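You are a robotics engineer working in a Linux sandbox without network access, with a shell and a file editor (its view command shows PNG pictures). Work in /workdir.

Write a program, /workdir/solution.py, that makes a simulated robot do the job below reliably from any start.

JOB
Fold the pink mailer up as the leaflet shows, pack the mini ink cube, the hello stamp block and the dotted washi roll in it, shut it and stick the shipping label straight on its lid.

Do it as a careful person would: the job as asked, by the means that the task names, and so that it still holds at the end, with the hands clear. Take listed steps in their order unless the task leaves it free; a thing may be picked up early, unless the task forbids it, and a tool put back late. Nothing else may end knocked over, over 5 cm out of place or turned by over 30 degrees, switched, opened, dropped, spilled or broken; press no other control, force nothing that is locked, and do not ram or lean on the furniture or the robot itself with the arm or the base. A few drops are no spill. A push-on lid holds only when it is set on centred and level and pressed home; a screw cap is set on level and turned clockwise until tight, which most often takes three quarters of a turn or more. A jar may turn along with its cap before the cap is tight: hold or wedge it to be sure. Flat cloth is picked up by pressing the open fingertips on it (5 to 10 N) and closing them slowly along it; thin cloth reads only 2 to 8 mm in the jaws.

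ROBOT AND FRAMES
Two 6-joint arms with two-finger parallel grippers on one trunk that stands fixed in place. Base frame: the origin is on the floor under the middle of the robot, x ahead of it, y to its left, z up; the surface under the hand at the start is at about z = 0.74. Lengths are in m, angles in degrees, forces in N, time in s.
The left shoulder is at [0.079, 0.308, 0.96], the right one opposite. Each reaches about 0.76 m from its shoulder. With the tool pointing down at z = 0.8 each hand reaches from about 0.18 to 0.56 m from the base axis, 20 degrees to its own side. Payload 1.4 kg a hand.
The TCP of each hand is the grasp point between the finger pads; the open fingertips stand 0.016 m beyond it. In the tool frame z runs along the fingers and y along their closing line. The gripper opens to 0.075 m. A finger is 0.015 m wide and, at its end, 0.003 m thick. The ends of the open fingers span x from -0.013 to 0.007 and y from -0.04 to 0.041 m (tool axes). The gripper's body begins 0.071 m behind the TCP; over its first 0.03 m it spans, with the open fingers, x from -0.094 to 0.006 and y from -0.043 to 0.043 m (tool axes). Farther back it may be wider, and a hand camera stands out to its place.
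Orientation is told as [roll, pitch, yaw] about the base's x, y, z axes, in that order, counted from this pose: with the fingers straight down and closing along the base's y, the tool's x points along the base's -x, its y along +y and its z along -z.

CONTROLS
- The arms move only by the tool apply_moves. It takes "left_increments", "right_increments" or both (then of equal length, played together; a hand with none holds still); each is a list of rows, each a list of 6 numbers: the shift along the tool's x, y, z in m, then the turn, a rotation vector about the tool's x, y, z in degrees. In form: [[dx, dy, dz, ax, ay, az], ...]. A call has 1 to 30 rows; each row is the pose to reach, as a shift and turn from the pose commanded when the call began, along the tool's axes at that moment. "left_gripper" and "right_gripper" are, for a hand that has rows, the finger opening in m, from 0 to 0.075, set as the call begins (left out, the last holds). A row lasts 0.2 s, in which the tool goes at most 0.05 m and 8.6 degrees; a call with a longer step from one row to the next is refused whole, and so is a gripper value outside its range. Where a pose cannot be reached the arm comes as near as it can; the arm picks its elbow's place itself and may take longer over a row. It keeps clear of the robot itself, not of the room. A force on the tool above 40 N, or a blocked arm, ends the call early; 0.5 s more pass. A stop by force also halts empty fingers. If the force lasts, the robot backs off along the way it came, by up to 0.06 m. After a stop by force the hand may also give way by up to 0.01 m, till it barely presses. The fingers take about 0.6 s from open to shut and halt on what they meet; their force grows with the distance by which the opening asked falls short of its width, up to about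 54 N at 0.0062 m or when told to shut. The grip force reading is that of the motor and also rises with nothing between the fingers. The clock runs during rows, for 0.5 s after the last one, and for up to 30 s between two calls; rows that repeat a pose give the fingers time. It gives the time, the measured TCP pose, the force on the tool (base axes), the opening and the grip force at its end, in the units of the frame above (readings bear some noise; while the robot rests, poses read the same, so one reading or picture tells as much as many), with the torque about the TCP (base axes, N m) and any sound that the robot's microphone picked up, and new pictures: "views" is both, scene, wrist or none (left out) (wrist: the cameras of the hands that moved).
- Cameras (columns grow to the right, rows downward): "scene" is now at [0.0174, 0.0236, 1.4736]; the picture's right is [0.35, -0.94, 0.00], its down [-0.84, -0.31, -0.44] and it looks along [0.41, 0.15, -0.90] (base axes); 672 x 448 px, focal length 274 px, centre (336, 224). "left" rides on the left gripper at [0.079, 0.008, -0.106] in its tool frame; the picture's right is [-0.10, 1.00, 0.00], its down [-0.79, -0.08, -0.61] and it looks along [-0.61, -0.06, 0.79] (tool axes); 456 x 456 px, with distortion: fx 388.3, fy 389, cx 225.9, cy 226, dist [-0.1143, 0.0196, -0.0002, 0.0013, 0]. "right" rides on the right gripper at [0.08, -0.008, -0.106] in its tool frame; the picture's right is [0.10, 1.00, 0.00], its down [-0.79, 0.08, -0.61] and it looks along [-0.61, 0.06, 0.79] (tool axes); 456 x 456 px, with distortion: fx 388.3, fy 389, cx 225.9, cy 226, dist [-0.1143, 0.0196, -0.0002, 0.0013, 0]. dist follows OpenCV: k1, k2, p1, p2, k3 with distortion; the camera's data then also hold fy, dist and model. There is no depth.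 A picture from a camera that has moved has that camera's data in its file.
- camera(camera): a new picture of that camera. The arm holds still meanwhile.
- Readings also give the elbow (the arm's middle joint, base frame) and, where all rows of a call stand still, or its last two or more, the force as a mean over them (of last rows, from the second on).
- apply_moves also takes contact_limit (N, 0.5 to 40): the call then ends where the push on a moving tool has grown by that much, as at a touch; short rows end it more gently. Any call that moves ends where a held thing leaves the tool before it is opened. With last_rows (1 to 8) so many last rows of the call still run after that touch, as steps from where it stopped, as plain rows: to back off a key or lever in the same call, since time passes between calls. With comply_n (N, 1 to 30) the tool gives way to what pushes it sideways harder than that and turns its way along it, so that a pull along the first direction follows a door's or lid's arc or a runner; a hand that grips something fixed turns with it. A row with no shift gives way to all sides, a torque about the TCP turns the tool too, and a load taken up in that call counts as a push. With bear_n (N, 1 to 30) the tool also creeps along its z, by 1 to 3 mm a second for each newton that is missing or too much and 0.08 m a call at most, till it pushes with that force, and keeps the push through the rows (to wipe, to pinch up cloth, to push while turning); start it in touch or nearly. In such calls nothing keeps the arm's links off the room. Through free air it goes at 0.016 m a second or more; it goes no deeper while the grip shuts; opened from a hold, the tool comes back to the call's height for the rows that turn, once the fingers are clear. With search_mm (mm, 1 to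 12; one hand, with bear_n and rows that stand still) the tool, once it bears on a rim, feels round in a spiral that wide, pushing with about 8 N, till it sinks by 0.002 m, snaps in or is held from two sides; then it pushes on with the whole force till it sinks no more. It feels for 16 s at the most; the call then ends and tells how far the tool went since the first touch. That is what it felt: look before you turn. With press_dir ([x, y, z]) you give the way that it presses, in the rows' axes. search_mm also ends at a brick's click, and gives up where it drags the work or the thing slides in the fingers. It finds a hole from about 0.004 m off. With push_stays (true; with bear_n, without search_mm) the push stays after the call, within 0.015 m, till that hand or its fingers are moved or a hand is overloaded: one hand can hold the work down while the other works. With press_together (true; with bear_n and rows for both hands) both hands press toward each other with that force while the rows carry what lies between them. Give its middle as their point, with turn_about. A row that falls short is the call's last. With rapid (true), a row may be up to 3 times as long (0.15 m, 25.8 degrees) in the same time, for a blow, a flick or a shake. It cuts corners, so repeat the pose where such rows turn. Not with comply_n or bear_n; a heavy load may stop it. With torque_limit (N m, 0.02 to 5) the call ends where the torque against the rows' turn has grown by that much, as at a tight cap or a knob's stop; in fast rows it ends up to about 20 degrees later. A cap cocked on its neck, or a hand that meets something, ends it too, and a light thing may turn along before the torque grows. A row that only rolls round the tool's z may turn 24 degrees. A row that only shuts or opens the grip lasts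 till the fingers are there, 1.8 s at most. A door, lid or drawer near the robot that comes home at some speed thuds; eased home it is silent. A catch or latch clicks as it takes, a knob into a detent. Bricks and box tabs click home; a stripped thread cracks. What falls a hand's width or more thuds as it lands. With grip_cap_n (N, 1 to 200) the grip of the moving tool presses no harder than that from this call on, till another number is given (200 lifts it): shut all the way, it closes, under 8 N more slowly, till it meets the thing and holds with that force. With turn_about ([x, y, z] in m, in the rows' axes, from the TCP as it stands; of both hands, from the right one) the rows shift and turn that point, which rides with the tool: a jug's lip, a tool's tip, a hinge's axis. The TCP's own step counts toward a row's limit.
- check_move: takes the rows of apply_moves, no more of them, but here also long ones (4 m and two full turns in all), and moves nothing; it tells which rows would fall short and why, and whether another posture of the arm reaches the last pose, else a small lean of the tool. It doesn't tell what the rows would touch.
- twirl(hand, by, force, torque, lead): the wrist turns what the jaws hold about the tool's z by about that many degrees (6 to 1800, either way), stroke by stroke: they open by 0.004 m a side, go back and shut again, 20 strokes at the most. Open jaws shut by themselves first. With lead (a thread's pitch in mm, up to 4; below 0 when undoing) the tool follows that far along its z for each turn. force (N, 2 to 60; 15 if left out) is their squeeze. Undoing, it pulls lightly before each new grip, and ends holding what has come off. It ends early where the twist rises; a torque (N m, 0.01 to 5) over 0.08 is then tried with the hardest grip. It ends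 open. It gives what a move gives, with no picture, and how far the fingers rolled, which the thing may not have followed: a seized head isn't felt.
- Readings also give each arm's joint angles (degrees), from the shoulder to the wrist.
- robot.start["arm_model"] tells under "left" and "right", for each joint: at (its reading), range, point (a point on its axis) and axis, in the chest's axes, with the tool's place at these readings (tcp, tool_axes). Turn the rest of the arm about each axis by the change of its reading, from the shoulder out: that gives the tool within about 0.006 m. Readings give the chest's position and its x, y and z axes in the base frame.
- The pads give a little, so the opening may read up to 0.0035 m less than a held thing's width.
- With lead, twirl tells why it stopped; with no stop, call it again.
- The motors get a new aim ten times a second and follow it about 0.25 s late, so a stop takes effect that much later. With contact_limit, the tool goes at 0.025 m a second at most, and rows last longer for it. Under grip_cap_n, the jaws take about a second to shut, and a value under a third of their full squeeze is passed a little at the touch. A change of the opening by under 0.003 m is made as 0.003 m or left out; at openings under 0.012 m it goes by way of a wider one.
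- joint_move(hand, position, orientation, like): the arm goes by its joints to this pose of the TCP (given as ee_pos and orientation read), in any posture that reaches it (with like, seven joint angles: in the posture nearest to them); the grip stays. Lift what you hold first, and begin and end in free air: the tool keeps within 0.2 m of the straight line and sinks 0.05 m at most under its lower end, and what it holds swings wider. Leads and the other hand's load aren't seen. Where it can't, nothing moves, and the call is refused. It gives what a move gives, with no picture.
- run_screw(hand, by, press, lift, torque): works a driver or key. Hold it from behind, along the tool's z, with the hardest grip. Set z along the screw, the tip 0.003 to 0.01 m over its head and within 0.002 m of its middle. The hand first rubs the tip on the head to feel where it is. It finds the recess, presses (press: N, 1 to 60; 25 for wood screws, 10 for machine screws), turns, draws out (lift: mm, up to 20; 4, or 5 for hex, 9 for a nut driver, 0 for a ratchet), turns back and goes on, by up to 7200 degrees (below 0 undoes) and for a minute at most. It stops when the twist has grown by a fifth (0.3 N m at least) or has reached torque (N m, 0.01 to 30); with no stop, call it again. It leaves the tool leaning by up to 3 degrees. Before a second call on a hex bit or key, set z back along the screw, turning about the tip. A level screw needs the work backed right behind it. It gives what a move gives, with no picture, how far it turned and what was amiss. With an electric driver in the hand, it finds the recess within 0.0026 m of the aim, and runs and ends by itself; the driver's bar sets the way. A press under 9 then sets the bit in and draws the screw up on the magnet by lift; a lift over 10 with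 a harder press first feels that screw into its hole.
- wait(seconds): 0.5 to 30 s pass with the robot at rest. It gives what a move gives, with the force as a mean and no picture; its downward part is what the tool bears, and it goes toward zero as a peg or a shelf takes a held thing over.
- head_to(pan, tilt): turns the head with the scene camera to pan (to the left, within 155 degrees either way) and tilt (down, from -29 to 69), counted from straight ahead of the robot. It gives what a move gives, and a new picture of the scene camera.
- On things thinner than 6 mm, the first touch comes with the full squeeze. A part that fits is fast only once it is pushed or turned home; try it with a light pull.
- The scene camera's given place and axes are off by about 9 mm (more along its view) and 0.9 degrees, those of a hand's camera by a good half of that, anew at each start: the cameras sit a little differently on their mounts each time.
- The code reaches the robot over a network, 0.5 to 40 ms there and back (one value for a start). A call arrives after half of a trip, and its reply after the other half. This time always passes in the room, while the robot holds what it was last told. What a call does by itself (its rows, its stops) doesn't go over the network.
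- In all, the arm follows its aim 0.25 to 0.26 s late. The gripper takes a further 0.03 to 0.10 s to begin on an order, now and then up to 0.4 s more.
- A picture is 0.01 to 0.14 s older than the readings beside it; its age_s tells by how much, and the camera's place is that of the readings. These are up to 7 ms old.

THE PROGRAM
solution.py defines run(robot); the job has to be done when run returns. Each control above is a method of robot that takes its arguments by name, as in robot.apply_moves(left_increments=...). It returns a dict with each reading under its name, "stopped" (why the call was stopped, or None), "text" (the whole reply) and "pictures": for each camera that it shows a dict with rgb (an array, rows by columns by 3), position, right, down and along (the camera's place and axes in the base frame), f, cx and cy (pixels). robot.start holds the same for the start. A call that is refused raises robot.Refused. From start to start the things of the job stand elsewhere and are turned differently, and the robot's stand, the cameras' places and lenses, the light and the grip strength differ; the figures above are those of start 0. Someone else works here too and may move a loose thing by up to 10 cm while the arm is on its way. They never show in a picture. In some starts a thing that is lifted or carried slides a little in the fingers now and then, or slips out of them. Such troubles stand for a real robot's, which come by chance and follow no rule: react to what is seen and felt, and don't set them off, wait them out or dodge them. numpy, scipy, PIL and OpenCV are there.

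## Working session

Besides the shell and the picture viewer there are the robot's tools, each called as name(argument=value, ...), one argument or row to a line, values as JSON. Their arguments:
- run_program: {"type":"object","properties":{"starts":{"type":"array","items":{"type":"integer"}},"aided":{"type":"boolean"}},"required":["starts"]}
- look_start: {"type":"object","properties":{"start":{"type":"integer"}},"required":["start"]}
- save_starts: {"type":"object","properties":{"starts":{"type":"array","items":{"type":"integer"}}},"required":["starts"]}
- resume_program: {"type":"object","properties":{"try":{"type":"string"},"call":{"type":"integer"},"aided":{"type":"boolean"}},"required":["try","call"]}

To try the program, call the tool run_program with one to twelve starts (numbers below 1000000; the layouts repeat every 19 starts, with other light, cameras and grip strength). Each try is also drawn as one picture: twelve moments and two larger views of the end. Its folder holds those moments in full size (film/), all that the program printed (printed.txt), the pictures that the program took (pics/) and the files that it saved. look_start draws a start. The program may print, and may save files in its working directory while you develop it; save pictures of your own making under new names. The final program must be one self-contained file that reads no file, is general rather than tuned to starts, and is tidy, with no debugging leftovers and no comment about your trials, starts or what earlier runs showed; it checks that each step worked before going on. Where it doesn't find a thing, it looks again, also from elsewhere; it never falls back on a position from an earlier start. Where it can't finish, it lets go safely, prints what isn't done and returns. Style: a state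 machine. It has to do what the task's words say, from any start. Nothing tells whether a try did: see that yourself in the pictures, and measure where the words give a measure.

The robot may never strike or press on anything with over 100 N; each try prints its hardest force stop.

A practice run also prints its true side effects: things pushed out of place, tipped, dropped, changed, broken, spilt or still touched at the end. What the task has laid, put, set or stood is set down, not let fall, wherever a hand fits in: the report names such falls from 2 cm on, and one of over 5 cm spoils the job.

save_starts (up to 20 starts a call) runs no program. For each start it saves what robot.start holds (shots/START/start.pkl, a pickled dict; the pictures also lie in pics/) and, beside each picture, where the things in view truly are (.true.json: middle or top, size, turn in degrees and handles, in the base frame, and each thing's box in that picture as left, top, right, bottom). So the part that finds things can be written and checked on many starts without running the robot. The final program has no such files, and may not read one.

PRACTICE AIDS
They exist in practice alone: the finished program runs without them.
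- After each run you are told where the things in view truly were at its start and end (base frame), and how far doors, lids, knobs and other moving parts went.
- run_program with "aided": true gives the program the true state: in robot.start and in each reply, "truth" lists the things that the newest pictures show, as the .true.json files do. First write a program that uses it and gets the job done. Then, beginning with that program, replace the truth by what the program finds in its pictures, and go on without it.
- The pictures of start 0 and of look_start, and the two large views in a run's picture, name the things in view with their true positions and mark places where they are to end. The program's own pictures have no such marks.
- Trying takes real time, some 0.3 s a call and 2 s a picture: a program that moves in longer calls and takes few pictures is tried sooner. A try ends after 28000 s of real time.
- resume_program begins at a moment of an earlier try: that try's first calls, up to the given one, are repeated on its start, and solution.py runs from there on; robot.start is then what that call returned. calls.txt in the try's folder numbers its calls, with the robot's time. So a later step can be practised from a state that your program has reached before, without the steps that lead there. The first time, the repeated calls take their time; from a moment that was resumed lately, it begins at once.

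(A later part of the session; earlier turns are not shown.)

```bash
cd /workdir && cat src/30_vision.py; sed -n 1,233p src/10_geometry.py
```

```text
# ---------------------------------------------------------------------------------------------
# The robot's own shape, as convex lumps

CAMERA_MOUNT = {
    "left": frame((78.92, 7.38, -121.79), turn((-28.412, -31.349, 91.751))),
    "right": frame((80.97, -7.25, -122.88), turn((-30.532, -27.698, 81.105))),
}
FINGER_LUMPS = (  # x, z and thickness
    ((6, 0, 1.8), (-6, 0, 1.8), (7, -25, 6), (-30, -25, 7)),
    ((7, -25, 6), (-30, -25, 7), (8, -62, 21), (-55, -50, 18), (8, -80, 21), (-55, -80, 24)),
    ((-55, -50, 18), (-55, -80, 24), (-92, -66, 29), (-92, -80, 29)),
)
BASE_PLATE = ((-75, 152), (-425, 425), (85, 146))


def drum(a, b, radius):
    u = unit(cross(b - a, vec(0.37, 0.59, 0.71)))
    angles = np.arange(0, 360, 36)
    ring = radius * (np.outer(cos(angles), u) + np.outer(sin(angles), cross(unit(b - a), u)))
    return np.vstack([a + ring, b + ring])


def hand_lumps(hand, pose, gap):
    eye = CAMERA_MOUNT[hand][:3, 3] + (2, 0, -8)
    lumps = [[(x, s * (gap / 2 + y), z) for x, z, thick in lump for y in (0, thick)]
             for lump in FINGER_LUMPS for s in (1, -1)]
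    lumps += [lattice((-94, 8), (-gap / 2 - 29, gap / 2 + 29), (-74, -88)), lattice((-94, 8), (-44, 44), (-76, -102)),
              drum(vec(-44, 0, -100), vec(-44, 0, -215), 31), lattice((-92, -70), (-16, 16), (-100, -122)),
              eye + lattice((-15, 15), (-12, 12), (-15, 15)), drum(eye, vec(-20, 0, -130), 5)]
    return [place(pose, lump) for lump in lumps]


def arm_drums(hand, chain):
    """Ends and radius of the arm's motors and tubes."""
    p, across = chain.points, chain.axes[2]
    outward = SIDE[hand] * chain.axes[4]
    knuckle = p[2] + 60 * turn(-(90 - FOREARM_BEND) * across) @ chain.ways[2]
    return [(p[4] + 30 * outward, p[4] + 102 * outward, 33), (p[3] + 10 * outward, p[4] + 10 * outward, 42),
            (p[3] - 45 * across, p[3] + 45 * across, 36), (knuckle, p[3], 40),
            (knuckle - 52 * across, knuckle + 52 * across, 42), (p[2] - 52 * across, p[2] + 52 * across, 42),
            (p[1], p[2], 48)]


def arm_lumps(hand, chain, gap):
    return hand_lumps(hand, chain.pose, gap) + [drum(*part) for part in arm_drums(hand, chain)]


def skin(lumps, step):
    """Points spread over the faces of convex lumps."""
    clouds = []
    for lump in lumps:
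        count = int(norm(np.ptp(lump, axis=0)) / step) + 1
        shares = lattice(range(count + 1), range(count + 1)) / count
        shares = np.c_[shares, 1 - shares.sum(axis=1)]
        clouds.append((shares[shares[:, 2] > -1e-9] @ lump[ConvexHull(lump).simplices]).reshape(-1, 3))
    points = np.vstack(clouds)
    return points[np.unique((points / (0.7 * step)).round(), axis=0, return_index=True)[1]]


@functools.cache
def hand_shape(hand, gap):
    """The planes that bound the hand's lumps, where each lump's planes begin, and the lumps' corners."""
    lumps = hand_lumps(hand, np.eye(4), gap)
    planes = [np.unique(ConvexHull(lump).equations.round(5), axis=0) for lump in lumps]
    return np.vstack(planes), np.cumsum([0] + [len(part) for part in planes[:-1]]), np.vstack(lumps)


def clearance(hand, chain, gap, points):
    """About how far the hand and the forearm are from the nearest of the points and from the mat."""
    planes, firsts, corners = hand_shape(hand, round(gap))
    points = points[norm(points - chain.points[4]) < 260]
    local = place(inverse(chain.pose), points)
    local = local[(np.abs(local - (0, 0, -105)) < (130, 100, 140)).all(axis=1)]
    gaps = np.maximum.reduceat(local @ planes[:, :3].T + planes[:, 3], firsts, axis=1)
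    least = min(gaps.min(initial=30), place(chain.pose, corners)[:, 2].min() + 3)
    for a, b, radius in arm_drums(hand, chain)[:4]:
        along = (points - a) @ unit(b - a)
        beside = norm(points - a - np.outer(along, unit(b - a))) - radius
        least = np.maximum(np.maximum(-along, along - norm(b - a)), beside).min(initial=least)
    return least


# ---------------------------------------------------------------------------------------------
# Pictures

TINTS = {  # hue, how far it may be off, least saturation
    "green": (146, 26, 0.18), "pink": (352, 20, 0.12), "teal": (179, 13, 0.42), "tan": (42, 17, 0.16),
    "purple": (274, 26, 0.18),
}


class View:
    """One picture, its lens, and the robot's state when it was taken."""

    def __init__(self, name, picture, joints, swings, gaps):
        self.name, self.rgb = name, np.asarray(picture["rgb"])
        self.joints, self.swings, self.gaps = joints, swings, gaps
        self.focal = vec(picture["f"], picture.get("fy", picture["f"]))
        self.centre = vec(picture["cx"], picture["cy"])
        self.dist = np.asarray(picture.get("dist", np.zeros(5)), float)
        self.given = frame(to_world(picture["position"]), np.array([picture[k] for k in ("right", "down", "along")]).T)
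        self.pose = self.given

    def project(self, points):
        """Pixels of world points; those behind or far beside the camera land well outside the picture."""
        local = (np.asarray(points, float) - self.pose[:3, 3]) @ self.pose[:3, :3]
        flat = local[..., :2] / np.maximum(local[..., 2:], 1.0)
        k1, k2, p1, p2, _ = self.dist
        r2 = np.minimum((flat ** 2).sum(axis=-1, keepdims=True), 2.0)
        skew = 2 * np.clip(flat @ vec(p2, p1), -0.01, 0.01)[..., None]
        return self.centre + self.focal * (flat * (1 + k1 * r2 + k2 * r2 ** 2 + skew) + r2 * vec(p2, p1))

    def rays(self, pixels):
        flat = ((np.asarray(pixels, float) - self.centre) / self.focal).reshape(-1, 1, 2)
        flat = cv2.undistortPoints(flat, np.eye(3), self.dist)[:, 0]
        return np.c_[flat, np.ones(len(flat))] @ self.pose[:3, :3].T

    def on_level(self, pixels, height):
        rays, eye = self.rays(pixels), self.pose[:3, 3]
        return eye + rays * ((height - eye[2]) / np.minimum(rays[:, 2:], -1e-3))

    def inside(self, pixels, margin=0):
        return ((pixels >= margin) & (pixels < vec(*self.rgb.shape[1::-1]) - 1 - margin)).all(axis=-1)

    def colours(self, blur):
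        return cv2.GaussianBlur(self.rgb.astype(np.float32), (0, 0), blur)

    def tinted(self, name):
        """1 where the picture shows the named colour, else 0."""
        hue, richness, value = cv2.split(cv2.cvtColor(self.colours(0.7), cv2.COLOR_RGB2HSV))
        if name == "white":
            return np.float32((richness < 0.12) & (value > 150))
        if name == "black":
            return np.float32(value < 100) * (1 - self.tinted("green"))
        middle, spread, least = TINTS[name]
        return np.float32((np.abs(wrap(hue - middle)) < spread) & (richness > least) & (value > 35))

    def read(self, image, points):
        """An image's values at world points; 0 outside the picture."""
        pixels = self.project(points)
        return sample(image, pixels) * self.inside(pixels)

    def mask_of(self, lumps, grow):
        mask = np.zeros(self.rgb.shape[:2], np.uint8)
        for lump in lumps:
            ahead = (lump - self.pose[:3, 3]) @ self.pose[:3, 2] > 15
            if ahead.sum() >= 3:
                cv2.fillConvexPoly(mask, cv2.convexHull(self.project(lump[ahead]).round().astype(np.int32)), 1)
        return cv2.dilate(mask, np.ones((2 * grow + 1, 2 * grow + 1), np.uint8))


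def sample(image, pixels, order=1):
    return map_coordinates(image, [pixels[..., 1], pixels[..., 0]], order=order, mode="nearest")


def redness(colours):
    """Above zero on the pink card, near zero on grey things, below zero on the green mat."""
    return (colours[..., 0] - colours[..., 1]) / (colours[..., 0] + colours[..., 1] + 20)


def find_fingertips(views):
    """Pixels of the two open fingertips' corners, from pictures with differing backgrounds."""
    view = views[0]
    bright = np.percentile([v.colours(0.6).max(axis=2) for v in views], 85, axis=0)
    to_camera = view.pose @ inverse(CAMERA_MOUNT[view.name])
    across, along = np.meshgrid(np.arange(20, 60, 0.1), np.arange(-22, 18, 0.1))
    pixels = []
    for s in (1, -1):
        grid = view.project(place(to_camera, np.stack([np.full_like(across, 6), s * across, along], axis=-1)))
        patch = sample(bright, grid)
        level = (np.percentile(patch[:60], 8) + np.percentile(patch[100:], 60)) / 2
        _, labels = cv2.connectedComponents((patch < level).astype(np.uint8))
        if not labels[0].any():
            return None
        finger = labels == np.bincount(labels[0][labels[0] > 0]).argmax()
        end = np.flatnonzero(finger.sum(axis=1) > 4).max()
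        if not 35 < end < len(patch) - 5 or finger[end - 30].sum() > 75:
            return None
        pixels.append(grid[end, np.flatnonzero(finger[end - 30]).max() - 15])
    return np.array(pixels)


"""Folds a card mailer, packs three things in it, shuts it and labels it."""
import functools
import itertools
import re

import cv2
import numpy as np
from scipy.ndimage import map_coordinates
from scipy.spatial import ConvexHull
from scipy.spatial.transform import Rotation

# Lengths are in mm and angles in degrees. The world frame is the base frame with z = 0 on the mat.
MAT_HEIGHT = 749.0
HANDS = ("left", "right")
SIDE = {"left": 1, "right": -1}
OTHER = {"left": "right", "right": "left"}
EX, EY, EZ = np.eye(3)
DOWN = np.diag([-1.0, 1.0, -1.0])
TIP_BEYOND_TCP = 16.0
OPEN = 75.0


class Trouble(Exception):
    """A step did not work."""


def require(condition, complaint):
    if not condition:
        raise Trouble(complaint)


def vec(*values):
    return np.array(values, float)


def norm(v):
    return np.linalg.norm(v, axis=-1)


def unit(v):
    v = np.asarray(v, float)
    return v / np.maximum(norm(v), 1e-9)[..., None]


def cross(a, b):
    return vec(a[1] * b[2] - a[2] * b[1], a[2] * b[0] - a[0] * b[2], a[0] * b[1] - a[1] * b[0])


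def sin(angle):
    return np.sin(np.radians(angle))


def cos(angle):
    return np.cos(np.radians(angle))


def atan2(y, x):
    return np.degrees(np.arctan2(y, x))


def wrap(angle, period=360.0):
    return (angle + period / 2) % period - period / 2


def turn(rotvec):
    """Rotation matrix of a rotation vector."""
    return cv2.Rodrigues(np.radians(np.asarray(rotvec, float)))[0]


def rotvec_of(rotation):
    return Rotation.from_matrix(rotation).as_rotvec(degrees=True)


def frame(origin=(0, 0, 0), rotation=np.eye(3)):
    pose = np.eye(4)
    pose[:3, :3], pose[:3, 3] = rotation, origin
    return pose


def inverse(pose):
    return frame(-pose[:3, :3].T @ pose[:3, 3], pose[:3, :3].T)


def about(point, rotvec):
    """The motion that turns about an axis through a point."""
    rotation = turn(rotvec)
    return frame(point - rotation @ point, rotation)


def place(pose, points):
    return np.asarray(points, float) @ pose[:3, :3].T + pose[:3, 3]


def shifted(pose, shift):
    return frame(shift) @ pose


def blend(a, b, share):
    rotation = a[:3, :3] @ turn(share * rotvec_of(a[:3, :3].T @ b[:3, :3]))
    return frame(a[:3, 3] + share * (b[:3, 3] - a[:3, 3]), rotation)


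def apart(a, b):
    """Distance and angle between two poses."""
    cosine = (np.sum(a[:3, :3] * b[:3, :3]) - 1) / 2
    return norm(a[:3, 3] - b[:3, 3]), np.degrees(np.arccos(np.clip(cosine, -1, 1)))


def lying(x, y, yaw, z=0.0):
    return frame((x, y, z), turn(yaw * EZ))


def plan_of(pose):
    """x, y and yaw of a level pose."""
    return vec(pose[0, 3], pose[1, 3], atan2(pose[1, 0], pose[0, 0]))


def lattice(*axes):
    return np.stack(np.meshgrid(*axes, indexing="ij"), axis=-1).reshape(-1, len(axes)).astype(float)


def between(value, *rows):
    """Interpolates in a table whose first column is the argument."""
    table = np.array(rows, float)
    return [np.interp(value, table[:, 0], column) for column in table.T[1:]]


def stance(point, camera_side, *leans, at=(0, 0, 0)):
    """A hand pose with the tool's point `at` on a point: fingers down and camera to a compass side,
    then the wrist leant by each (angle, compass side) in turn."""
    rotation = turn((camera_side + 180) * EZ) @ DOWN
    for lean, towards in leans:
        rotation = turn(lean * vec(-sin(towards), cos(towards), 0)) @ rotation
    return frame(point, rotation) @ frame(-vec(*at))


def to_world(position):
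    return 1000 * np.asarray(position, float) - MAT_HEIGHT * EZ


# ---------------------------------------------------------------------------------------------
# Kinematics. A hand's pose has the tool's axes and its origin midway between the fingers' ends.

SHOULDER = {hand: vec(60, 300 * SIDE[hand], 960 - MAT_HEIGHT) for hand in HANDS}
JOINT_RANGE = np.array([[-148, 173], [-88, 118], [2, 175], [-88, 88], [2, 178], [-118, 118]], float)
LINKS = vec(20, 264, np.hypot(245, 60), 74, 0)
FOREARM_BEND = atan2(60, 245)
WRIST_TO_TIP = vec(44, 0, 166.3 + TIP_BEYOND_TCP)
LINK_MASS = (1.47, 0.98, 0.47, 0.4, 0.8)
JOINT_FLEX = vec(0.04, 0.04, 0.05, 0.4, 0.4, 0.4)  # degrees per N m
JOINT_PLAY = vec(0.16, 0, 0, 0.08, 0.09, 0)


class Chain:
    """An arm at given joint angles: the joints' points and axes and the hand's pose."""

    def __init__(self, hand, q, links=LINKS, mount=np.eye(4)):
        sense = -SIDE[hand]
        out = vec(cos(q[0]), sense * sin(q[0]), 0)
        across = vec(-out[1], out[0], 0)
        pitch = q[1] + q[2] + q[3]
        slopes = vec(90, q[1], q[1] + q[2] - FOREARM_BEND, pitch, pitch + 90)
        ways = np.outer(sin(slopes), out) + np.outer(cos(slopes), EZ)
        steps = ways[:4] * links[:4, None]
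        steps[0] += links[4] * across
        points = SHOULDER[hand] + np.cumsum([np.zeros(3), *steps, np.zeros(3)], axis=0)
        z = ways[3] * sin(q[4]) + sense * across * cos(q[4])
        x = ways[4] * cos(q[5]) + sense * cross(z, ways[4]) * sin(q[5])
        rotation = np.array([x, cross(z, x), z]).T
        self.points = place(mount, points)
        self.axes = np.array([sense * EZ, across, across, across, sense * ways[4], sense * z]) @ mount[:3, :3].T
        self.ways = np.array([*ways[:4], across]) @ mount[:3, :3].T
        self.pose = mount @ frame(points[5] + rotation @ WRIST_TO_TIP, rotation)

    def levers(self, point):
        """Motion of a point of the hand in mm per radian of each joint."""
        return np.cross(self.axes, point - self.points)

    def gravity(self):
        """Torque of the arm's weight on each joint in N m."""
        p, z = self.points, self.pose[:3, 2]
        centres = np.array([(p[1] + p[2]) / 2, (p[2] + p[3]) / 2, 0.2 * p[3] + 0.8 * p[4], p[4] + 5 * z, p[4] + 80 * z])
        torque = np.zeros(6)
        for joint in range(1, 6):
            moment = np.dot(LINK_MASS[joint - 1:], centres[joint - 1:] - p[joint])
            torque[joint] = cross(moment, -0.00981 * EZ) @ self.axes[joint]
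        return torque


def solve_arm(hand, pose):
    """Joint angles of the nominal arm for a pose, and how far they stay inside its limits."""
    sense = -SIDE[hand]
    x, z = pose[:3, 0], pose[:3, 2]
    wrist = pose[:3, 3] - pose[:3, :3] @ WRIST_TO_TIP - SHOULDER[hand]
    swing = atan2(wrist[1], wrist[0])
    out = vec(cos(swing), sin(swing), 0)
    sideways = np.degrees(np.arcsin(np.clip(z[1] * out[0] - z[0] * out[1], -1, 1)))
    pitch = atan2(z @ out, z[2]) % 360
    reach, rise = wrist @ out - LINKS[0] - LINKS[3] * sin(pitch), wrist[2] - LINKS[3] * cos(pitch)
    upper, fore, span = LINKS[1], LINKS[2], np.hypot(reach, rise)
    bend = np.degrees(np.arccos(np.clip((span ** 2 - upper ** 2 - fore ** 2) / (2 * upper * fore), -1, 1)))
    lift = atan2(reach, rise) - atan2(fore * sin(bend), upper + fore * cos(bend))
    unrolled = out * cos(pitch) - EZ * sin(pitch)
    roll = atan2(cross(unrolled, x) @ z, unrolled @ x)
    elbow = bend + FOREARM_BEND
    q = vec(sense * swing, lift, elbow, pitch - lift - elbow, 90 - sense * sideways, sense * roll)
    return q, min((q - JOINT_RANGE[:, 0]).min(), (JOINT_RANGE[:, 1] - q).min(), upper + fore - span)


def read_pose(reply, hand):
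    rotation = Rotation.from_euler("xyz", reply[hand + "_orientation"], degrees=True).as_matrix() @ DOWN
    return frame(to_world(reply[hand + "_ee_pos"]) + TIP_BEYOND_TCP * rotation[:, 2], rotation)


def read_joints(reply, hand):
    """Joint angles, refined by the position reading, which has finer steps than they have."""
    q = (np.delete(reply[hand + "_joint angles"], 2) * 3 + solve_arm(hand, read_pose(reply, hand))[0]) / 4
    chain = Chain(hand, q)
    tcp = place(chain.pose, -TIP_BEYOND_TCP * EZ)
    levers = np.radians(chain.levers(tcp))
    miss = to_world(reply[hand + "_ee_pos"]) - tcp
    return q + levers @ np.linalg.solve(levers.T @ levers + np.eye(3), miss)


def true_chain(hand, q, errors, swing=0.0):
    """The real arm at read joint angles; swing is the way (-1 to 1) the first joint last went."""
    load = Chain(hand, q).gravity()
    play = np.tanh(20 * load)
    play[0] = -swing
    mount = frame(errors[0:3]) @ about(SHOULDER[hand], errors[3:6])
    return Chain(hand, q + errors[6:12] + JOINT_FLEX * load + JOINT_PLAY * play, LINKS + errors[12:17], mount)
```

View /workdir/tmp/m.png

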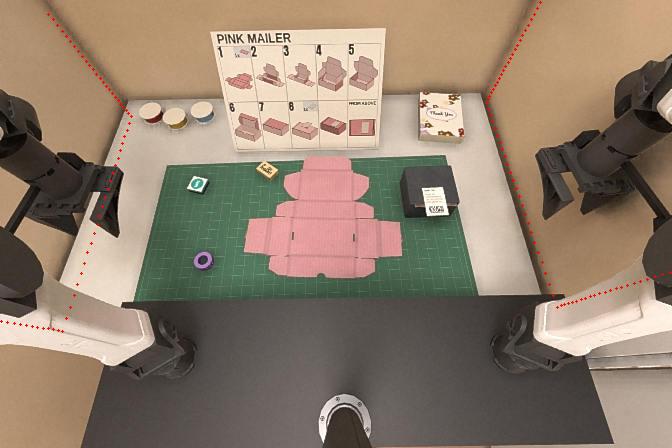

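```bash
cd /workdir && cat src/20_mailer.py src/40_tracker.py
```

```text
# ---------------------------------------------------------------------------------------------
# The mailer. Its frame lies on the mat under the middle of its floor, x towards the lid, y left.

CARD = 2.7
HALF_DEPTH, HALF_WIDTH, WALL = 51.5, 83.2, 53.1
EAR_HINGE, TOP_HINGE, INNER_HINGE, INNER_END = 80.0, 136.3, 143.2, 194.1
LID_HINGE, FLAP_HINGE, FLAP_END, WING_HINGE = 104.6, 204.2, 251.0, 71.9
LOCKED_SIDE = {"outer": 90, "top": 81, "inner": 98, "front ear": 89.5, "back ear": 89.5}
INSIDE = ("ear", "inner", "wing", "flap")  # the panels that end up hidden
SPRUNG_SIDE = {**LOCKED_SIDE, "outer": 50, "top": 51, "inner": 62}


class Panel:
    """A stiff part of the blank: its outline as it lies flat and the crease that it hangs on."""

    def __init__(self, parent, pivot, axis, outline, holes=()):
        self.parent = parent
        self.pivot, self.axis = vec(*pivot, CARD / 2), vec(*axis, 0)
        self.outline = np.array(outline, float)
        self.holes = [np.array(hole, float) for hole in holes]

    def covers(self, points):
        a, b = self.outline, np.roll(self.outline, -1, axis=0)
        x, y = points[:, :1], points[:, 1:2]
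        meets = a[:, 0] + (y - a[:, 1]) * (b[:, 0] - a[:, 0]) / (b[:, 1] - a[:, 1] + 1e-12)
        return (((a[:, 1] > y) != (b[:, 1] > y)) & (x < meets)).sum(axis=1) % 2 == 1

    def rim(self, step=3.0):
        """Points along the panel's edges, each with the edge's outward normal."""
        rows = []
        for index, loop in enumerate([self.outline] + self.holes):
            outward = np.sign(cv2.contourArea(loop.astype(np.float32), oriented=True)) * (-1 if index else 1)
            for a, b in zip(loop, np.roll(loop, -1, axis=0)):
                length, way = norm(b - a), unit(b - a)
                count = int((length - 2) / step)
                for k in range(count):
                    point = a + way * (1.5 + (k + 0.5) / count * (length - 3))
                    rows.append([*point, outward * way[1], -outward * way[0]])
        return np.array(rows)

    def face(self, step=9.0):
        """Points spread over the panel."""
        low, high = self.outline.min(axis=0), self.outline.max(axis=0)
        points = lattice(*(np.linspace(a + 1, b - 1, int((b - a) / step) + 2) for a, b in zip(low, high)))
        points = points[self.covers(points)]
        return np.c_[points, np.full(len(points), CARD / 2)]


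def make_panels():
    def both_halves(half):
        return half + [(x, -y) for x, y in half[::-1] if y]

    d, w = HALF_DEPTH, HALF_WIDTH
    slot = np.array([(-10.5, 75.4), (10.5, 75.4), (10.5, 79.8), (-10.5, 79.8)])
    ear = np.array([(54.6, 80), (54.5, 122.5), (58.5, 127.1), (86.5, 127.1), (101, 102), (102.3, 80)])
    wing = np.array([(107.3, 71.9), (108.9, 80.1), (113.7, 89.2), (123.2, 99), (135.1, 107.6), (149.3, 115.8),
                     (182.4, 115.8), (197.7, 71.9)])
    outer = np.array([(-52.6, w), (-53, TOP_HINGE), (53, TOP_HINGE), (52.6, w)])
    top = np.array([(-48.7, TOP_HINGE), (-48.7, INNER_HINGE), (48.7, INNER_HINGE), (48.7, TOP_HINGE)])
    inner = np.array([(-48.7, INNER_HINGE), (-45.8, INNER_END), (-9.5, INNER_END), (-8, 197.3), (8, 197.3),
                      (9.5, INNER_END), (45.8, INNER_END), (48.7, INNER_HINGE)])
    front = [(-93.3, 0), (-94.5, 5.2), (-98.8, 9.5), (-104.3, 10.8), (-104.3, 80), (-d, 80)]
    flap = [(FLAP_HINGE, 67.4), (229.6, 67.5), (237.6, 65.6), (244.7, 60.8), (249.2, 53.9), (FLAP_END, 45.8)]
    panels = {
        "floor": Panel(None, (0, 0), (0, 0), both_halves([(-d, w), (d, w)]), [slot, slot * (1, -1)]),
        "front": Panel("floor", (-d, 0), (0, 1), both_halves(front)),
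        "back": Panel("floor", (d, 0), (0, -1), both_halves([(d, 80), (LID_HINGE, 80)])),
        "lid": Panel("back", (LID_HINGE, 0), (0, -1), both_halves([(LID_HINGE, 71.9), (FLAP_HINGE, 71.9)])),
        "flap": Panel("lid", (FLAP_HINGE, 0), (0, -1), both_halves(flap)),
    }
    for side, s in SIDE.items():
        panels[side + " outer"] = Panel("floor", (0, s * w), (s, 0), outer * (1, s))
        panels[side + " top"] = Panel(side + " outer", (0, s * TOP_HINGE), (s, 0), top * (1, s))
        panels[side + " inner"] = Panel(side + " top", (0, s * INNER_HINGE), (s, 0), inner * (1, s))
        panels[side + " front ear"] = Panel("front", (0, s * EAR_HINGE), (s, 0), ear * (-1, s))
        panels[side + " back ear"] = Panel("back", (0, s * EAR_HINGE), (s, 0), ear * (1, s))
        panels[side + " wing"] = Panel("lid", (0, s * WING_HINGE), (s, 0), wing * (1, s))
    return panels


PANELS = make_panels()
CREASES = list(PANELS)[1:]
RIMS = {name: panel.rim() for name, panel in PANELS.items()}
FACES = {name: panel.face() for name, panel in PANELS.items()}


def lineage(name):
    """The creases between the floor and a panel."""
    return [] if name == "floor" else lineage(PANELS[name].parent) + [name]


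def folded(base, angles):
    """For each panel, the motion from the flat blank's frame to where the panel is."""
    poses = {"floor": base}
    for name in CREASES:
        panel = PANELS[name]
        poses[name] = poses[panel.parent] @ about(panel.pivot, panel.axis * angles.get(name, 0.0))
    return poses


def card_points(poses, names=PANELS):
    return np.vstack([place(poses[name], FACES[name]) for name in names])


def on(panel, point, **angles):
    """Where a point of the flat blank is in the mailer's frame when creases are bent as named."""
    return place(folded(np.eye(4), {name.replace("_", " "): angle for name, angle in angles.items()})[panel], point)


def first_hit(poses, eye, points, skip=None):
    """Where the sight lines to the points first meet card, as a share of their length; each may skip a panel."""
    nearest = np.full(len(points), np.inf)
    for name, pose in poses.items():
        back = inverse(pose)
        start, ends = place(back, eye), place(back, points)
        share = (CARD / 2 - start[2]) / (ends[:, 2] - start[2] + 1e-9)
        hit = (share > 0) & (skip != name) & PANELS[name].covers(start[:2] + share[:, None] * (ends - start)[:, :2])
        nearest[hit] = np.minimum(nearest[hit], share[hit])
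    return nearest


# ---------------------------------------------------------------------------------------------
# One estimate of the arms' errors, the cameras' mounts and the mailer's pose and folds

ARM_AT = {"left": 0, "right": 29}  # 17 kinematic errors, 6 of the camera's mount, 6 of momentary slack
SCENE_AT, BOX_AT, CREASE_AT = 58, 64, 70
ARM_SPREAD = [6, 5, 4, 0.4, 0.5, 0.5, 0.4, 0.4, 0.5, 2, 2, 2.5] + [0.55] * 5 + [5] * 3 + [0.4] * 3
SLACK = vec(0.06, 0.05, 0.03, 0.08, 0.05, 0.05)
FINGERTIP_CORNERS = np.array([(6, 39.0, -1.1), (6, -39.0, -1.1)])


class Edges:
    """Points on the mailer's rim with the places where one picture shows them."""

    def __init__(self, view, panel, local, normal, target, found, expected):
        self.view, self.expected = view, (found | expected).sum()
        self.panel, self.local, self.normal, self.target = panel[found], local[found], normal[found], target[found]
        self.miss = np.zeros(found.sum())


class Tracker:
    NAMES = np.array(list(PANELS))
    MOVED_BY = np.array([[crease in lineage(name) for crease in CREASES] for name in PANELS])

    def __init__(self):
        spread = (ARM_SPREAD + list(SLACK)) * 2 + [6, 6, 10, 0.8, 0.8, 0.8] + [0.01] * (6 + len(CREASES))
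        self.state = np.zeros(len(spread))
        self.cover = np.diag(np.square(spread))
        for at in ARM_AT.values():
            self.state[at + 4] = -1.0
        self.edges, self.locked = [], set()

    # -- what is known

    @property
    def box(self):
        x = self.state[BOX_AT:BOX_AT + 6]
        return frame(x[:3], turn((x[3], x[4], 0)) @ turn(x[5] * EZ))

    @property
    def angles(self):
        return dict(zip(CREASES, self.state[CREASE_AT:]))

    def panels(self):
        return folded(self.box, self.angles)

    def errors(self, hand):
        return self.state[ARM_AT[hand]:ARM_AT[hand] + 17]

    def chain(self, hand, view):
        slack = self.state[ARM_AT[hand] + 23:ARM_AT[hand] + 29]
        return true_chain(hand, view.joints[hand] + slack, self.errors(hand), view.swings[hand])

    def aim(self, view):
        """Gives the view its true pose; returns the camera's motion per unit of each unknown."""
        spin, slide = np.zeros((2, len(self.state), 3))

        def turns(index, axes, points):
            spin[index:index + len(axes)] = np.radians(axes)
            slide[index:index + len(axes)] = np.cross(points, np.radians(axes))

        if view.name == "scene":
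            at, mount = SCENE_AT, view.given
        else:
            at, chain = ARM_AT[view.name], self.chain(view.name, view)
            slide[at:at + 3], slide[at + 12:at + 17] = np.eye(3), chain.ways
            turns(at + 3, np.eye(3), chain.points[0])
            turns(at + 6, chain.axes, chain.points)
            turns(at + 23, chain.axes, chain.points)
            at, mount = at + 17, chain.pose @ CAMERA_MOUNT[view.name]
        view.pose = mount @ frame(self.state[at:at + 3], turn(self.state[at + 3:at + 6]))
        slide[at:at + 3] = mount[:3, :3].T
        turns(at + 3, mount[:3, :3].T, view.pose[:3, 3])
        return spin, slide

    def robot_mask(self, view):
        lumps = [lump for hand in HANDS for lump in arm_lumps(hand, self.chain(hand, view), view.gaps[hand])]
        return view.mask_of(lumps + [lattice(*BASE_PLATE)], 2 if view.name == "scene" else 5)

    # -- what may have changed

    def reset(self, index, value, spread):
        self.state[index] = value
        self.cover[index, :] = self.cover[:, index] = 0
        self.cover[index, index] = np.square(spread)

    def put_box(self, x, y, yaw, shift, twist):
        self.reset(BOX_AT + np.arange(6), (x, y, 0, 0, 0, yaw), (shift, shift, 0.01, 0.01, 0.01, twist))

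    def loosen(self, shift, twist):
        index = np.arange(BOX_AT, len(self.state))
        bends = [0 if crease in self.locked else 3 if abs(angle) > 5 else 0.5 for crease, angle in self.angles.items()]
        self.cover[index, index] += np.square([shift, shift, 0, 0, 0, twist, *bends])

    def lock(self, angles):
        self.locked |= set(angles)
        for crease, angle in angles.items():
            self.expect(crease, angle, 0.6)

    def expect(self, crease, angle=None, spread=10.0):
        index = CREASE_AT + CREASES.index(crease)
        self.reset(index, self.state[index] if angle is None else angle, spread)

    # -- what the pictures add

    def evidence(self, view, tint="pink"):
        """1 where the picture shows the colour, -1 where it shows another, 0 where the robot is in the way."""
        return (2 * view.tinted(tint) - 1) * (1 - self.robot_mask(view))

    def misfit(self, view):
        """The share of the mailer in sight that the picture does not show where it is believed to be."""
        seen = view.read(cv2.dilate(self.evidence(view), np.ones((3, 3))), card_points(self.panels()))
        return (seen < -0.5).sum() / max((np.abs(seen) > 0.5).sum(), 1)

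    def find_box(self, view, guess, reach, twist):
        """Searches widely for where the mailer, folded as it is, covers the most pink."""
        points, image = card_points(folded(np.eye(4), self.angles))[::7], np.minimum(self.evidence(view), 0.5)
        for shift, angle, blur in ((16, 10, 3), (5, 3, 1.2), (1.5, 1, 0.8)):
            soft = cv2.GaussianBlur(image, (0, 0), blur)
            guess = best_plan(lambda plans: view.read(soft, spread_out(points, plans)).sum(axis=1),
                              guess, reach, shift, twist, angle)
            reach, twist = shift, angle
        self.put_box(*guess, 5, 3)

    def find_angle(self, views, crease):
        """Searches all of a crease's range for where its panels account best for the pictures' pink and edges."""
        moved = [name for name in PANELS if crease in lineage(name)]
        still = {name: pose for name, pose in self.panels().items() if name not in moved}
        outlines = [place(pose, np.insert(PANELS[name].outline, 2, 1, axis=1)) for name, pose in still.items()]
        angles = np.arange(-14.0, 95.0, 2.0)
        trials = [folded(self.box, {**self.angles, crease: angle}) for angle in angles]
        score = -np.abs(angles - self.angles[crease]) / 400
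        for view in views:
            evidence, light = self.evidence(view), np.log(view.colours(1.0)[..., 1] + 10)
            unexplained = np.minimum(evidence, 1.0 - view.mask_of(outlines, 1))
            score += view.read(unexplained, np.array([card_points(poses, moved) for poses in trials])).mean(axis=1)
            rim, eye = RIMS[crease], view.pose[:3, 3]
            for index, poses in enumerate(trials):
                face = CARD * (place(inverse(poses[crease]), eye)[2] > 0)
                inner, outer = (place(poses[crease], np.insert(rim[:, :2] + way * rim[:, 2:], 2, face, axis=1))
                                for way in (-2.5, 2.5))
                step = np.tanh(np.abs(view.read(light, inner) - view.read(light, outer)) / 0.15)
                shown = (view.read(evidence, inner) > 0.5) & (view.read(np.abs(evidence), outer) > 0.99)
                score[index] += (step * shown * (first_hit(still, eye, inner) > 0.99)).mean()
        self.expect(crease, angles[score.argmax()], 3)

    def find_edges(self, view, images, reach):
        """Searches across each visible piece of rim for the step from card to what lies behind it."""
        red, tint, hidden = images
        poses, eye = self.panels(), view.pose[:3, 3]
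        parts = []
        for number, (name, pose) in enumerate(poses.items()):
            rim = RIMS[name]
            face = CARD if place(inverse(pose), eye)[2] > 0 else 0.0
            local = np.c_[rim[:, :2], np.full(len(rim), face)]
            points = place(pose, local)
            parts.append((np.full(len(rim), number), local, points, rim[:, 2:] @ pose[:3, :2].T,
                          np.tile(pose[:3, 2], (len(rim), 1))))
        panel, local, points, outward, facing = (np.concatenate(part) for part in zip(*parts))
        pixels = view.project(points)
        along = unit(view.project(points + np.cross(facing, outward)) - pixels)
        normal = np.c_[along[:, 1], -along[:, 0]]
        normal *= np.sign(((view.project(points + outward) - pixels) * normal).sum(axis=1))[:, None]
        square = np.abs((unit(points - eye) * facing).sum(axis=1))
        keep = np.flatnonzero(view.inside(pixels, 5) & (square > 0.1) & (sample(hidden, pixels, 0) == 0))
        keep = keep[~np.isin(self.NAMES[panel[keep]], [name for name in self.locked if name.endswith(INSIDE)])]
        for step in (3, 0.6):
            if len(keep):
                beside = eye + view.rays(pixels[keep] + step * normal[keep])
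                keep = keep[np.isinf(first_hit(poses, eye, beside, self.NAMES[panel[keep]] if step < 1 else None))]
        panel, local, pixels, normal = panel[keep], local[keep], pixels[keep], normal[keep]

        steps = np.arange(-reach - 4, reach + 4.1, 0.5)
        line = pixels[:, None] + steps[None, :, None] * normal[:, None]
        light, colour, blocked = sample(red, line), sample(tint, line), sample(hidden, line, 0)
        drop = (light[:, 6:-10] - light[:, 10:-6]) / (light[:, :-16] + 20)
        plausible = (colour[:, :-16] > 0.05) & (colour[:, 16:] < -0.08) & (blocked[:, 8:-8] == 0)
        score = drop * plausible * np.exp(-0.5 * (steps[8:-8] / reach) ** 2)
        score[:, [0, -1]] = 0
        rows, best = np.arange(len(score)), np.clip(score.argmax(axis=1), 1, score.shape[1] - 2)
        before, peak, after = (drop[rows, best + k] for k in (-1, 0, 1))
        offset = steps[8:-8][best] + 0.25 * np.clip((before - after) / np.minimum(before - 2 * peak + after, -1e-5), -2, 2)
        return Edges(view, panel, local, normal, pixels + offset[:, None] * normal, score[rows, best] > 0.08,
                     np.abs(colour[:, -1]) > 0.09)

    def rows_for(self, view, points, normal, target):
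        """Misses along the normals in pixels, and their slopes for motions of the camera and of the points."""
        spin, slide = self.aim(view)
        pixels = view.project(points)
        slope = np.stack([((view.project(points + 0.1 * e) - pixels) * normal).sum(axis=1) / 0.1 for e in np.eye(3)], 1)
        moment = np.cross(points, slope)
        return ((target - pixels) * normal).sum(axis=1), -(slope @ slide.T + moment @ spin.T), slope, moment

    def edge_rows(self, edges):
        poses = self.panels()
        stack = np.array(list(poses.values()))[edges.panel]
        points = np.einsum("nij,nj->ni", stack[:, :3, :3], edges.local) + stack[:, :3, 3]
        edges.miss, rows, slope, moment = self.rows_for(edges.view, points, edges.normal, edges.target)
        axes = np.radians([EX, EY, EZ] + [poses[name][:3, :3] @ PANELS[name].axis for name in CREASES])
        pivots = [self.box[:3, 3]] * 3 + [place(poses[name], PANELS[name].pivot) for name in CREASES]
        rows[:, BOX_AT:BOX_AT + 3] = slope
        rows[:, BOX_AT + 3:] = moment @ axes.T + slope @ np.cross(pivots, axes).T
        rows[:, CREASE_AT:] *= self.MOVED_BY[edges.panel]
        return rows

    def update(self, views, reaches=(20, 12, 7, 4, 3)):
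        """Fits all unknowns to the pictures, searching ever nearer to where the edges are expected."""
        for at in ARM_AT.values():
            self.reset(at + 23 + np.arange(6), 0, SLACK)
        before, firmness = self.state.copy(), np.linalg.inv(self.cover)
        images = [(view.colours(0.7)[..., 0], redness(view.colours(1.0))) for view in views]
        for reach in reaches:
            self.edges = []
            for view, image in zip(views, images):
                self.aim(view)
                span = max(3, reach // 3) if view.name == "scene" else reach
                self.edges.append(self.find_edges(view, (*image, self.robot_mask(view)), span))
            for _ in range(3):
                weight, pull = firmness.copy(), firmness @ (before - self.state)
                for edges in self.edges:
                    if len(edges.miss):
                        rows = self.edge_rows(edges)
                        noise = max(0.6, reach / (15 if edges.view.name == "scene" else 5))
                        trust = 1 / (8 * (noise ** 2 + edges.miss ** 2))
                        weight += rows.T @ (rows * trust[:, None])
                        pull += rows.T @ (trust * edges.miss)
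                self.state += np.linalg.solve(weight, pull)
        self.cover = np.linalg.inv(weight)
        for view in views:
            self.aim(view)

    def fit_fingertips(self, view, pixels):
        """Ties a hand's camera to its fingers."""
        before, firmness = self.state.copy(), np.linalg.inv(self.cover)
        at = ARM_AT[view.name] + 17
        for _ in range(3):
            points = np.repeat(place(self.chain(view.name, view).pose, FINGERTIP_CORNERS), 2, axis=0)
            miss, rows, _, _ = self.rows_for(view, points, np.tile(np.eye(2), (2, 1)), np.repeat(pixels, 2, axis=0))
            rows[:, :at] = rows[:, at + 6:] = 0
            weight = firmness + rows.T @ rows / 0.6 ** 2
            self.state += np.linalg.solve(weight, firmness @ (before - self.state) + rows.T @ miss / 0.6 ** 2)
        self.cover = np.linalg.inv(weight)

    def agreement(self):
        """The share of the rim in sight that the last pictures showed in its place."""
        shown = sum((np.abs(edges.miss) < (1.2 if edges.view.name == "scene" else 3)).sum() for edges in self.edges)
        return shown / max(sum(edges.expected for edges in self.edges), 20)
```

```bash
cd /workdir && cp -r src old/src_078 && cat dev/build.py && ls dev && cat dev/harness.py 2>/dev/null | head -150
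```

```text
#!/usr/bin/env python3
"""build.py final | lib | dev [until=a,b] [fail=N] [from=RUN:CALL] [exp=FILE]"""
import sys,glob,base64,zlib
src=''.join(open(f).read() for f in sorted(glob.glob('/workdir/src/*.py'))); o=dict(a.split('=') for a in sys.argv[2:])
if sys.argv[1]!='final':
    src+=open('/workdir/dev/harness.py').read()
    open('/workdir/dev/lib.py','w').write(src)
    if sys.argv[1]=='lib': sys.exit()
    ck=None
    if 'from' in o:
        r,c=o['from'].split(':'); ck=base64.b85encode(zlib.compress(open(glob.glob(f'/workdir/runs/{int(r.split(".")[0]):03d}_{"start"+r.split(".")[1] if "." in r else "*"}/c{int(c):04d}.pkl')[0],'rb').read()))
    src+='\nRESUME=%r\nUNTIL=%r\nMAXFAIL=%s\n'%(ck,o.get('until','').split(','),o.get('fail',99))+(open(o['exp']).read() if 'exp' in o else '')
compile(src,'solution.py','exec'); open('/workdir/solution.py','w').write(src.rstrip()+'\n')
build.py
cam0.py
dry.py
e1.py
e2.py
e3.py
e3_full.py
e4.py
e5.py
e6.py
e7.py
e_back.py
e_ear.py
e_front.py
ed.py
fa.py
ft.py
geo.py
harness.py
kin.py
last
lay.py
lg
lib.py
lib0.py
mont.py
mv.py
opt.py
opt2.py
plan.py
py
rf.py
ru.py
strokes.py
tab.py
top.py

# ================= practice harness (not part of the final program) =================
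import pickle, base64, zlib, time, traceback, copy, sys
np.set_printoptions(precision=1, suppress=True, linewidth=200)
SHORT={'front wall':'front','back wall':'back','lid':'lid','tuck flap':'flap'}
for _s in HANDS: SHORT.update({_s+' outer wall':_s+' outer',_s+' wall top':_s+' top',_s+' inner wall':_s+' inner',_s+' front ear':_s+' front ear',_s+' back ear':_s+' back ear',_s+' lid wing':_s+' wing'})
def abbr(n): return n if ' ' not in n else ''.join(w[0] for w in n.split())
LOGF=[]
def log(*a):
    if not LOGF: LOGF.append(open('log.txt','w'))
    print(*a,file=LOGF[0],flush=True)
def plain(o):
    if isinstance(o,dict): return {k:plain(v) for k,v in o.items()}
    if isinstance(o,(list,tuple)): return type(o)(plain(v) for v in o)
    if type(o).__name__ in globals() and hasattr(o,'__dict__'): return {'__cls__':type(o).__name__,**{k:plain(v) for k,v in o.__dict__.items() if k not in('robot','edges','reply','views') and not(k=='tracker' and isinstance(o,Body))}}
    return o
def unplain(o):
    if isinstance(o,dict):
        d={k:unplain(v) for k,v in o.items() if k!='__cls__'}
        if '__cls__' not in o: return d
        x=object.__new__(globals()[o['__cls__']]); x.__dict__.update(d); return x
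    if isinstance(o,(list,tuple)): return type(o)(unplain(v) for v in o)
    return o
class Spy:
    def __init__(s,robot,n=0): s._r=robot; s.n=n; s.start=robot.start; s.Refused=robot.Refused; s.truth=robot.start.get('truth'); s.t=0
    def __getattr__(s,name):
        def call(**kw):
            s.n+=1; o=getattr(s._r,name)(**kw); s.truth=o.get('truth'); s.t=o.get('time',s.t)
            odd={k:v for k,v in o.items() if not any(w in k for w in('left_','right_','joints allow','chest','head pan','text','time','pictures','truth','taken','so far')) and v}
            if odd: log('  call',s.n,name,odd)
            return o
        return call
G={}
def truth_now():
    T={t['name']:t for t in G['spy'].truth or []}
    S={SHORT[n[12:]]:t for n,t in T.items() if n[12:] in SHORT}; A={n:t['now'] for n,t in S.items()}; m=T.get('pink mailer')
    if m and not m['tilt']:
        Bi=inverse(frame(vec(*m['centre'])*1e3,turn((m['yaw']+90)*EZ)))
        for n,t in S.items():
            par=PANELS[n].parent
            if par not in A and par!='floor' and PANELS[par].parent=='floor':
                p=place(Bi,vec(*t['pivot'])*1e3)-PANELS[par].pivot*(1,1,0); A[par]=round(atan2(p[2],p@unit(PANELS[par].pivot*(1,1,0))))
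    return T,A
def overlay(tr,view,edges=None):
    im=view.rgb[...,::-1].copy(); k=1
    if view.name=='scene':
        k=3; c=view.project(tr.box[:3,3]+[30,0,20]).astype(int); o=np.clip(c-76,0,[672-152,448-152]); im=cv2.resize(im[o[1]:o[1]+152,o[0]:o[0]+152],None,fx=3,fy=3,interpolation=cv2.INTER_CUBIC)
    else: o=np.zeros(2)
    f=lambda p:tuple(np.round(((p-o+.5)*k-.5)*8).astype(int).clip(-30000,30000).tolist())
    poses=tr.panels(); eye=view.pose[:3,3]; hid=tr.robot_mask(view)
    for n,P in poses.items():
        pts=place(P,np.c_[RIMS[n][:,:2],np.full(len(RIMS[n]),CARD/2)]); px=view.project(pts); ok=view.inside(px)&(first_hit(poses,eye,pts,n)>.99)&(sample(hid,px,0)==0)
        for p in px[ok]: cv2.circle(im,f(p),5,(255,60,0),-1,cv2.LINE_AA,3)
    if edges is not None:
        for p,m in zip(edges.target,edges.miss): cv2.circle(im,f(p),6,(0,255,255) if abs(m)<1.5 else (0,0,255),-1,cv2.LINE_AA,3)
    return im if view.name=='scene' else im[::-1,::-1].copy()
_update=Tracker.update
def spy_update(self,views,*a,**k):
    pre=copy.deepcopy(plain(self)); r=_update(self,views,*a,**k)
    if 'spy' not in G: return r
    n=G['spy'].n; T,A=truth_now(); sd=np.sqrt(np.diag(self.cover))
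    pickle.dump(dict(tr=pre,post=plain(self),views=plain(views),a=a,k=k,truth=G['spy'].truth),open(f'u{n:04d}.pkl','wb'))
    for e in self.edges: cv2.imwrite(f'o{n:04d}{e.view.name[0]}.jpg',overlay(self,e.view,e),[1,88])
    m=T.get('pink mailer')
    log(f'[{n}] look',''.join(v.name[0] for v in views),'box',self.state[BOX_AT+np.array([0,1,5])],tb(m),'agr %.2f '%self.agreement()+'/'.join(str(len(e.miss)) for e in self.edges),
        ' '.join(f"{abbr(c)}={v:.0f}"+(f"~{s:.0f}" if s>1.5 else '')+(f"({A[c]:.0f})" if c in A else '') for (c,v),s in zip(self.angles.items(),sd[CREASE_AT:]) if abs(v)>.5 or abs(A.get(c,0))>.5))
    return r
Tracker.update=spy_update
def dump_job(job):
    r=job.room
    return dict(tr=plain(job.tracker),arms=plain(job.body.arms),mat=r.mat,poses=[t.pose for t in(r.label,*r.items)],holds={n:h.holds for n,h in job.hands.items()},worker=job.worker.name,
        load=r.load and (r.load[0],r.items.index(r.load[1])),rest={k:v for k,v in job.__dict__.items() if isinstance(v,(str,int,float,tuple,list,set,np.ndarray,type(None)))})
def load_job(job,d):
    r=job.room; job.tracker.__dict__.update(unplain(d['tr']).__dict__); job.body.arms=unplain(d['arms']); r.mat=d['mat']
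    for t,p in zip((r.label,*r.items),d['poses']): t.pose=p
    for n,h in job.hands.items(): h.holds=d['holds'][n]
    job.worker,job.helper=job.hands[d['worker']],job.hands[OTHER[d['worker']]]; r.load=d['load'] and (d['load'][0],r.items[d['load'][1]]); job.__dict__.update(d['rest'])
    if r.mat is not None: r.furnish()
def checkpoint(job,name):
    n=G['spy'].n; pickle.dump((n,dump_job(job)),open(f'c{n:04d}.pkl','wb')); log(f'== {n} {name} t={G["spy"].t}')
def restore(robot):
    if RESUME is None: G['spy']=Spy(robot); G['job']=Job(G['spy']); return G['job']
    n,d=pickle.loads(zlib.decompress(base64.b85decode(RESUME))); G['spy']=Spy(robot,n)
    if 'left_ee_pos' not in robot.start: G['spy'].start=G['spy'].wait(seconds=.5)
    G['job']=job=Job(G['spy']); load_job(job,d); return job
def where(skip=('go','move','follow','swing','by','stroke','play','send','spy_send','where','step','run','main','grip','st','spy_update','<genexpr>','<lambda>')):
    f=sys._getframe(); out=[]
    while f:
        if f.f_globals is globals() and f.f_code.co_name not in skip: out.append(f.f_code.co_name)
        f=f.f_back
    return '/'.join(out[:2][::-1])
LAST={}
def st(job,tag='',hands=HANDS,every=False):
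    b=job.body; B=inverse(job.tracker.box); T,A=truth_now(); m=T.get('pink mailer')
    now={abbr(c):f'{A[c]:.0f}' for c in CREASES if c in A}; now['']=tb(m)
    for k,n in THINGS.items():
        if n in T: now[k]='%.0f,%.0f,%.0f,%.0f'%(*to_world(T[n]['centre']),wrap(T[n]['yaw']))+(f' t{T[n]["tilt"]}' if T[n]['tilt'] else '')
    ch={k:v for k,v in now.items() if v and (every or LAST.get(k,'0')!=v) and v!='-0'}; LAST.update(now)
    log(re.sub(r'(?<=[\[ ]) +|\.(?=[ \]])','',f'[{G["spy"].n}] {tag} '+' '.join(f"{h[0]}{(B@b.pose(h))[:3,3].round()} e{B[:3,:3]@(b.pose(h)-b.goal(h))[:3,3]} F{(B[:3,:3]@b.force(h)).round()} g{b.gap(h):.1f}" for h in hands)),' '.join(f'{k}:{v}' for k,v in ch.items()))
THINGS={'teal':'mini ink cube','tan':'hello stamp block','purple':'dotted washi roll','white':'shipping label'}
_send=Body.send
def spy_send(self,commands,*a,**k):
    hands=list(commands)
    try: return _send(self,commands,*a,**k)
    finally:
        if 'spy' in G:
            st(G['job'],where(),hands)
            for h in hands: a_=self.arms[h]; pickle.dump((G['spy'].n,where(),h,plain(a_),read_joints(self.reply,h),self.reply[h+'_wrist_force']),open('moves.pkl','ab'))
Body.send=spy_send
_find=Thing.find
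def spy_find(self,view,*a,**k):
    pre=dict(self.__dict__); ok=_find(self,view,*a,**k)
    if 'spy' in G:
        n=G['spy'].n; t=truth_now()[0].get(THINGS[self.tint]); pickle.dump(dict(view=plain(view),a=a,thing=self.tint,self=pre),open(f'f{n:04d}{self.tint}.pkl','wb'))
        log(f'[{n}] find {self.tint} {view.name[0]}',plan_of(self.pose) if ok else 'NOT FOUND',t and (to_world(t['centre']),t['yaw'],t['tilt']))
    return ok
Thing.find=spy_find
def ang(n): return truth_now()[1].get(n,np.nan)
def tb(m): return '' if not m else 'T%.0f,%.0f,%.0f'%(m['centre'][0]*1e3,m['centre'][1]*1e3,wrap(m['yaw']+90))+(' z%.0f t%s'%(m['centre'][2]*1e3-750,m['tilt']) if m['tilt'] or m['centre'][2]>.7505 else '')
def main(robot):
    job=restore(robot); bad=0
    while job.state and job.state not in UNTIL and bad<MAXFAIL:
        checkpoint(job,f'{job.state} {job.worker.name} f{job.failures}'); job.step(); bad+=job.failures>0
    checkpoint(job,f'END {job.state}'); job.body.view('scene'); st(job,'end',[],True)
_print=print
def print(*a,**k):
    if 'spy' in G and not k: log('!!',*a)
    _print(*a,**k)
def run(robot):
    try: main(robot)
    except Exception as e: log('!!',traceback.format_exc()[-700:])
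```

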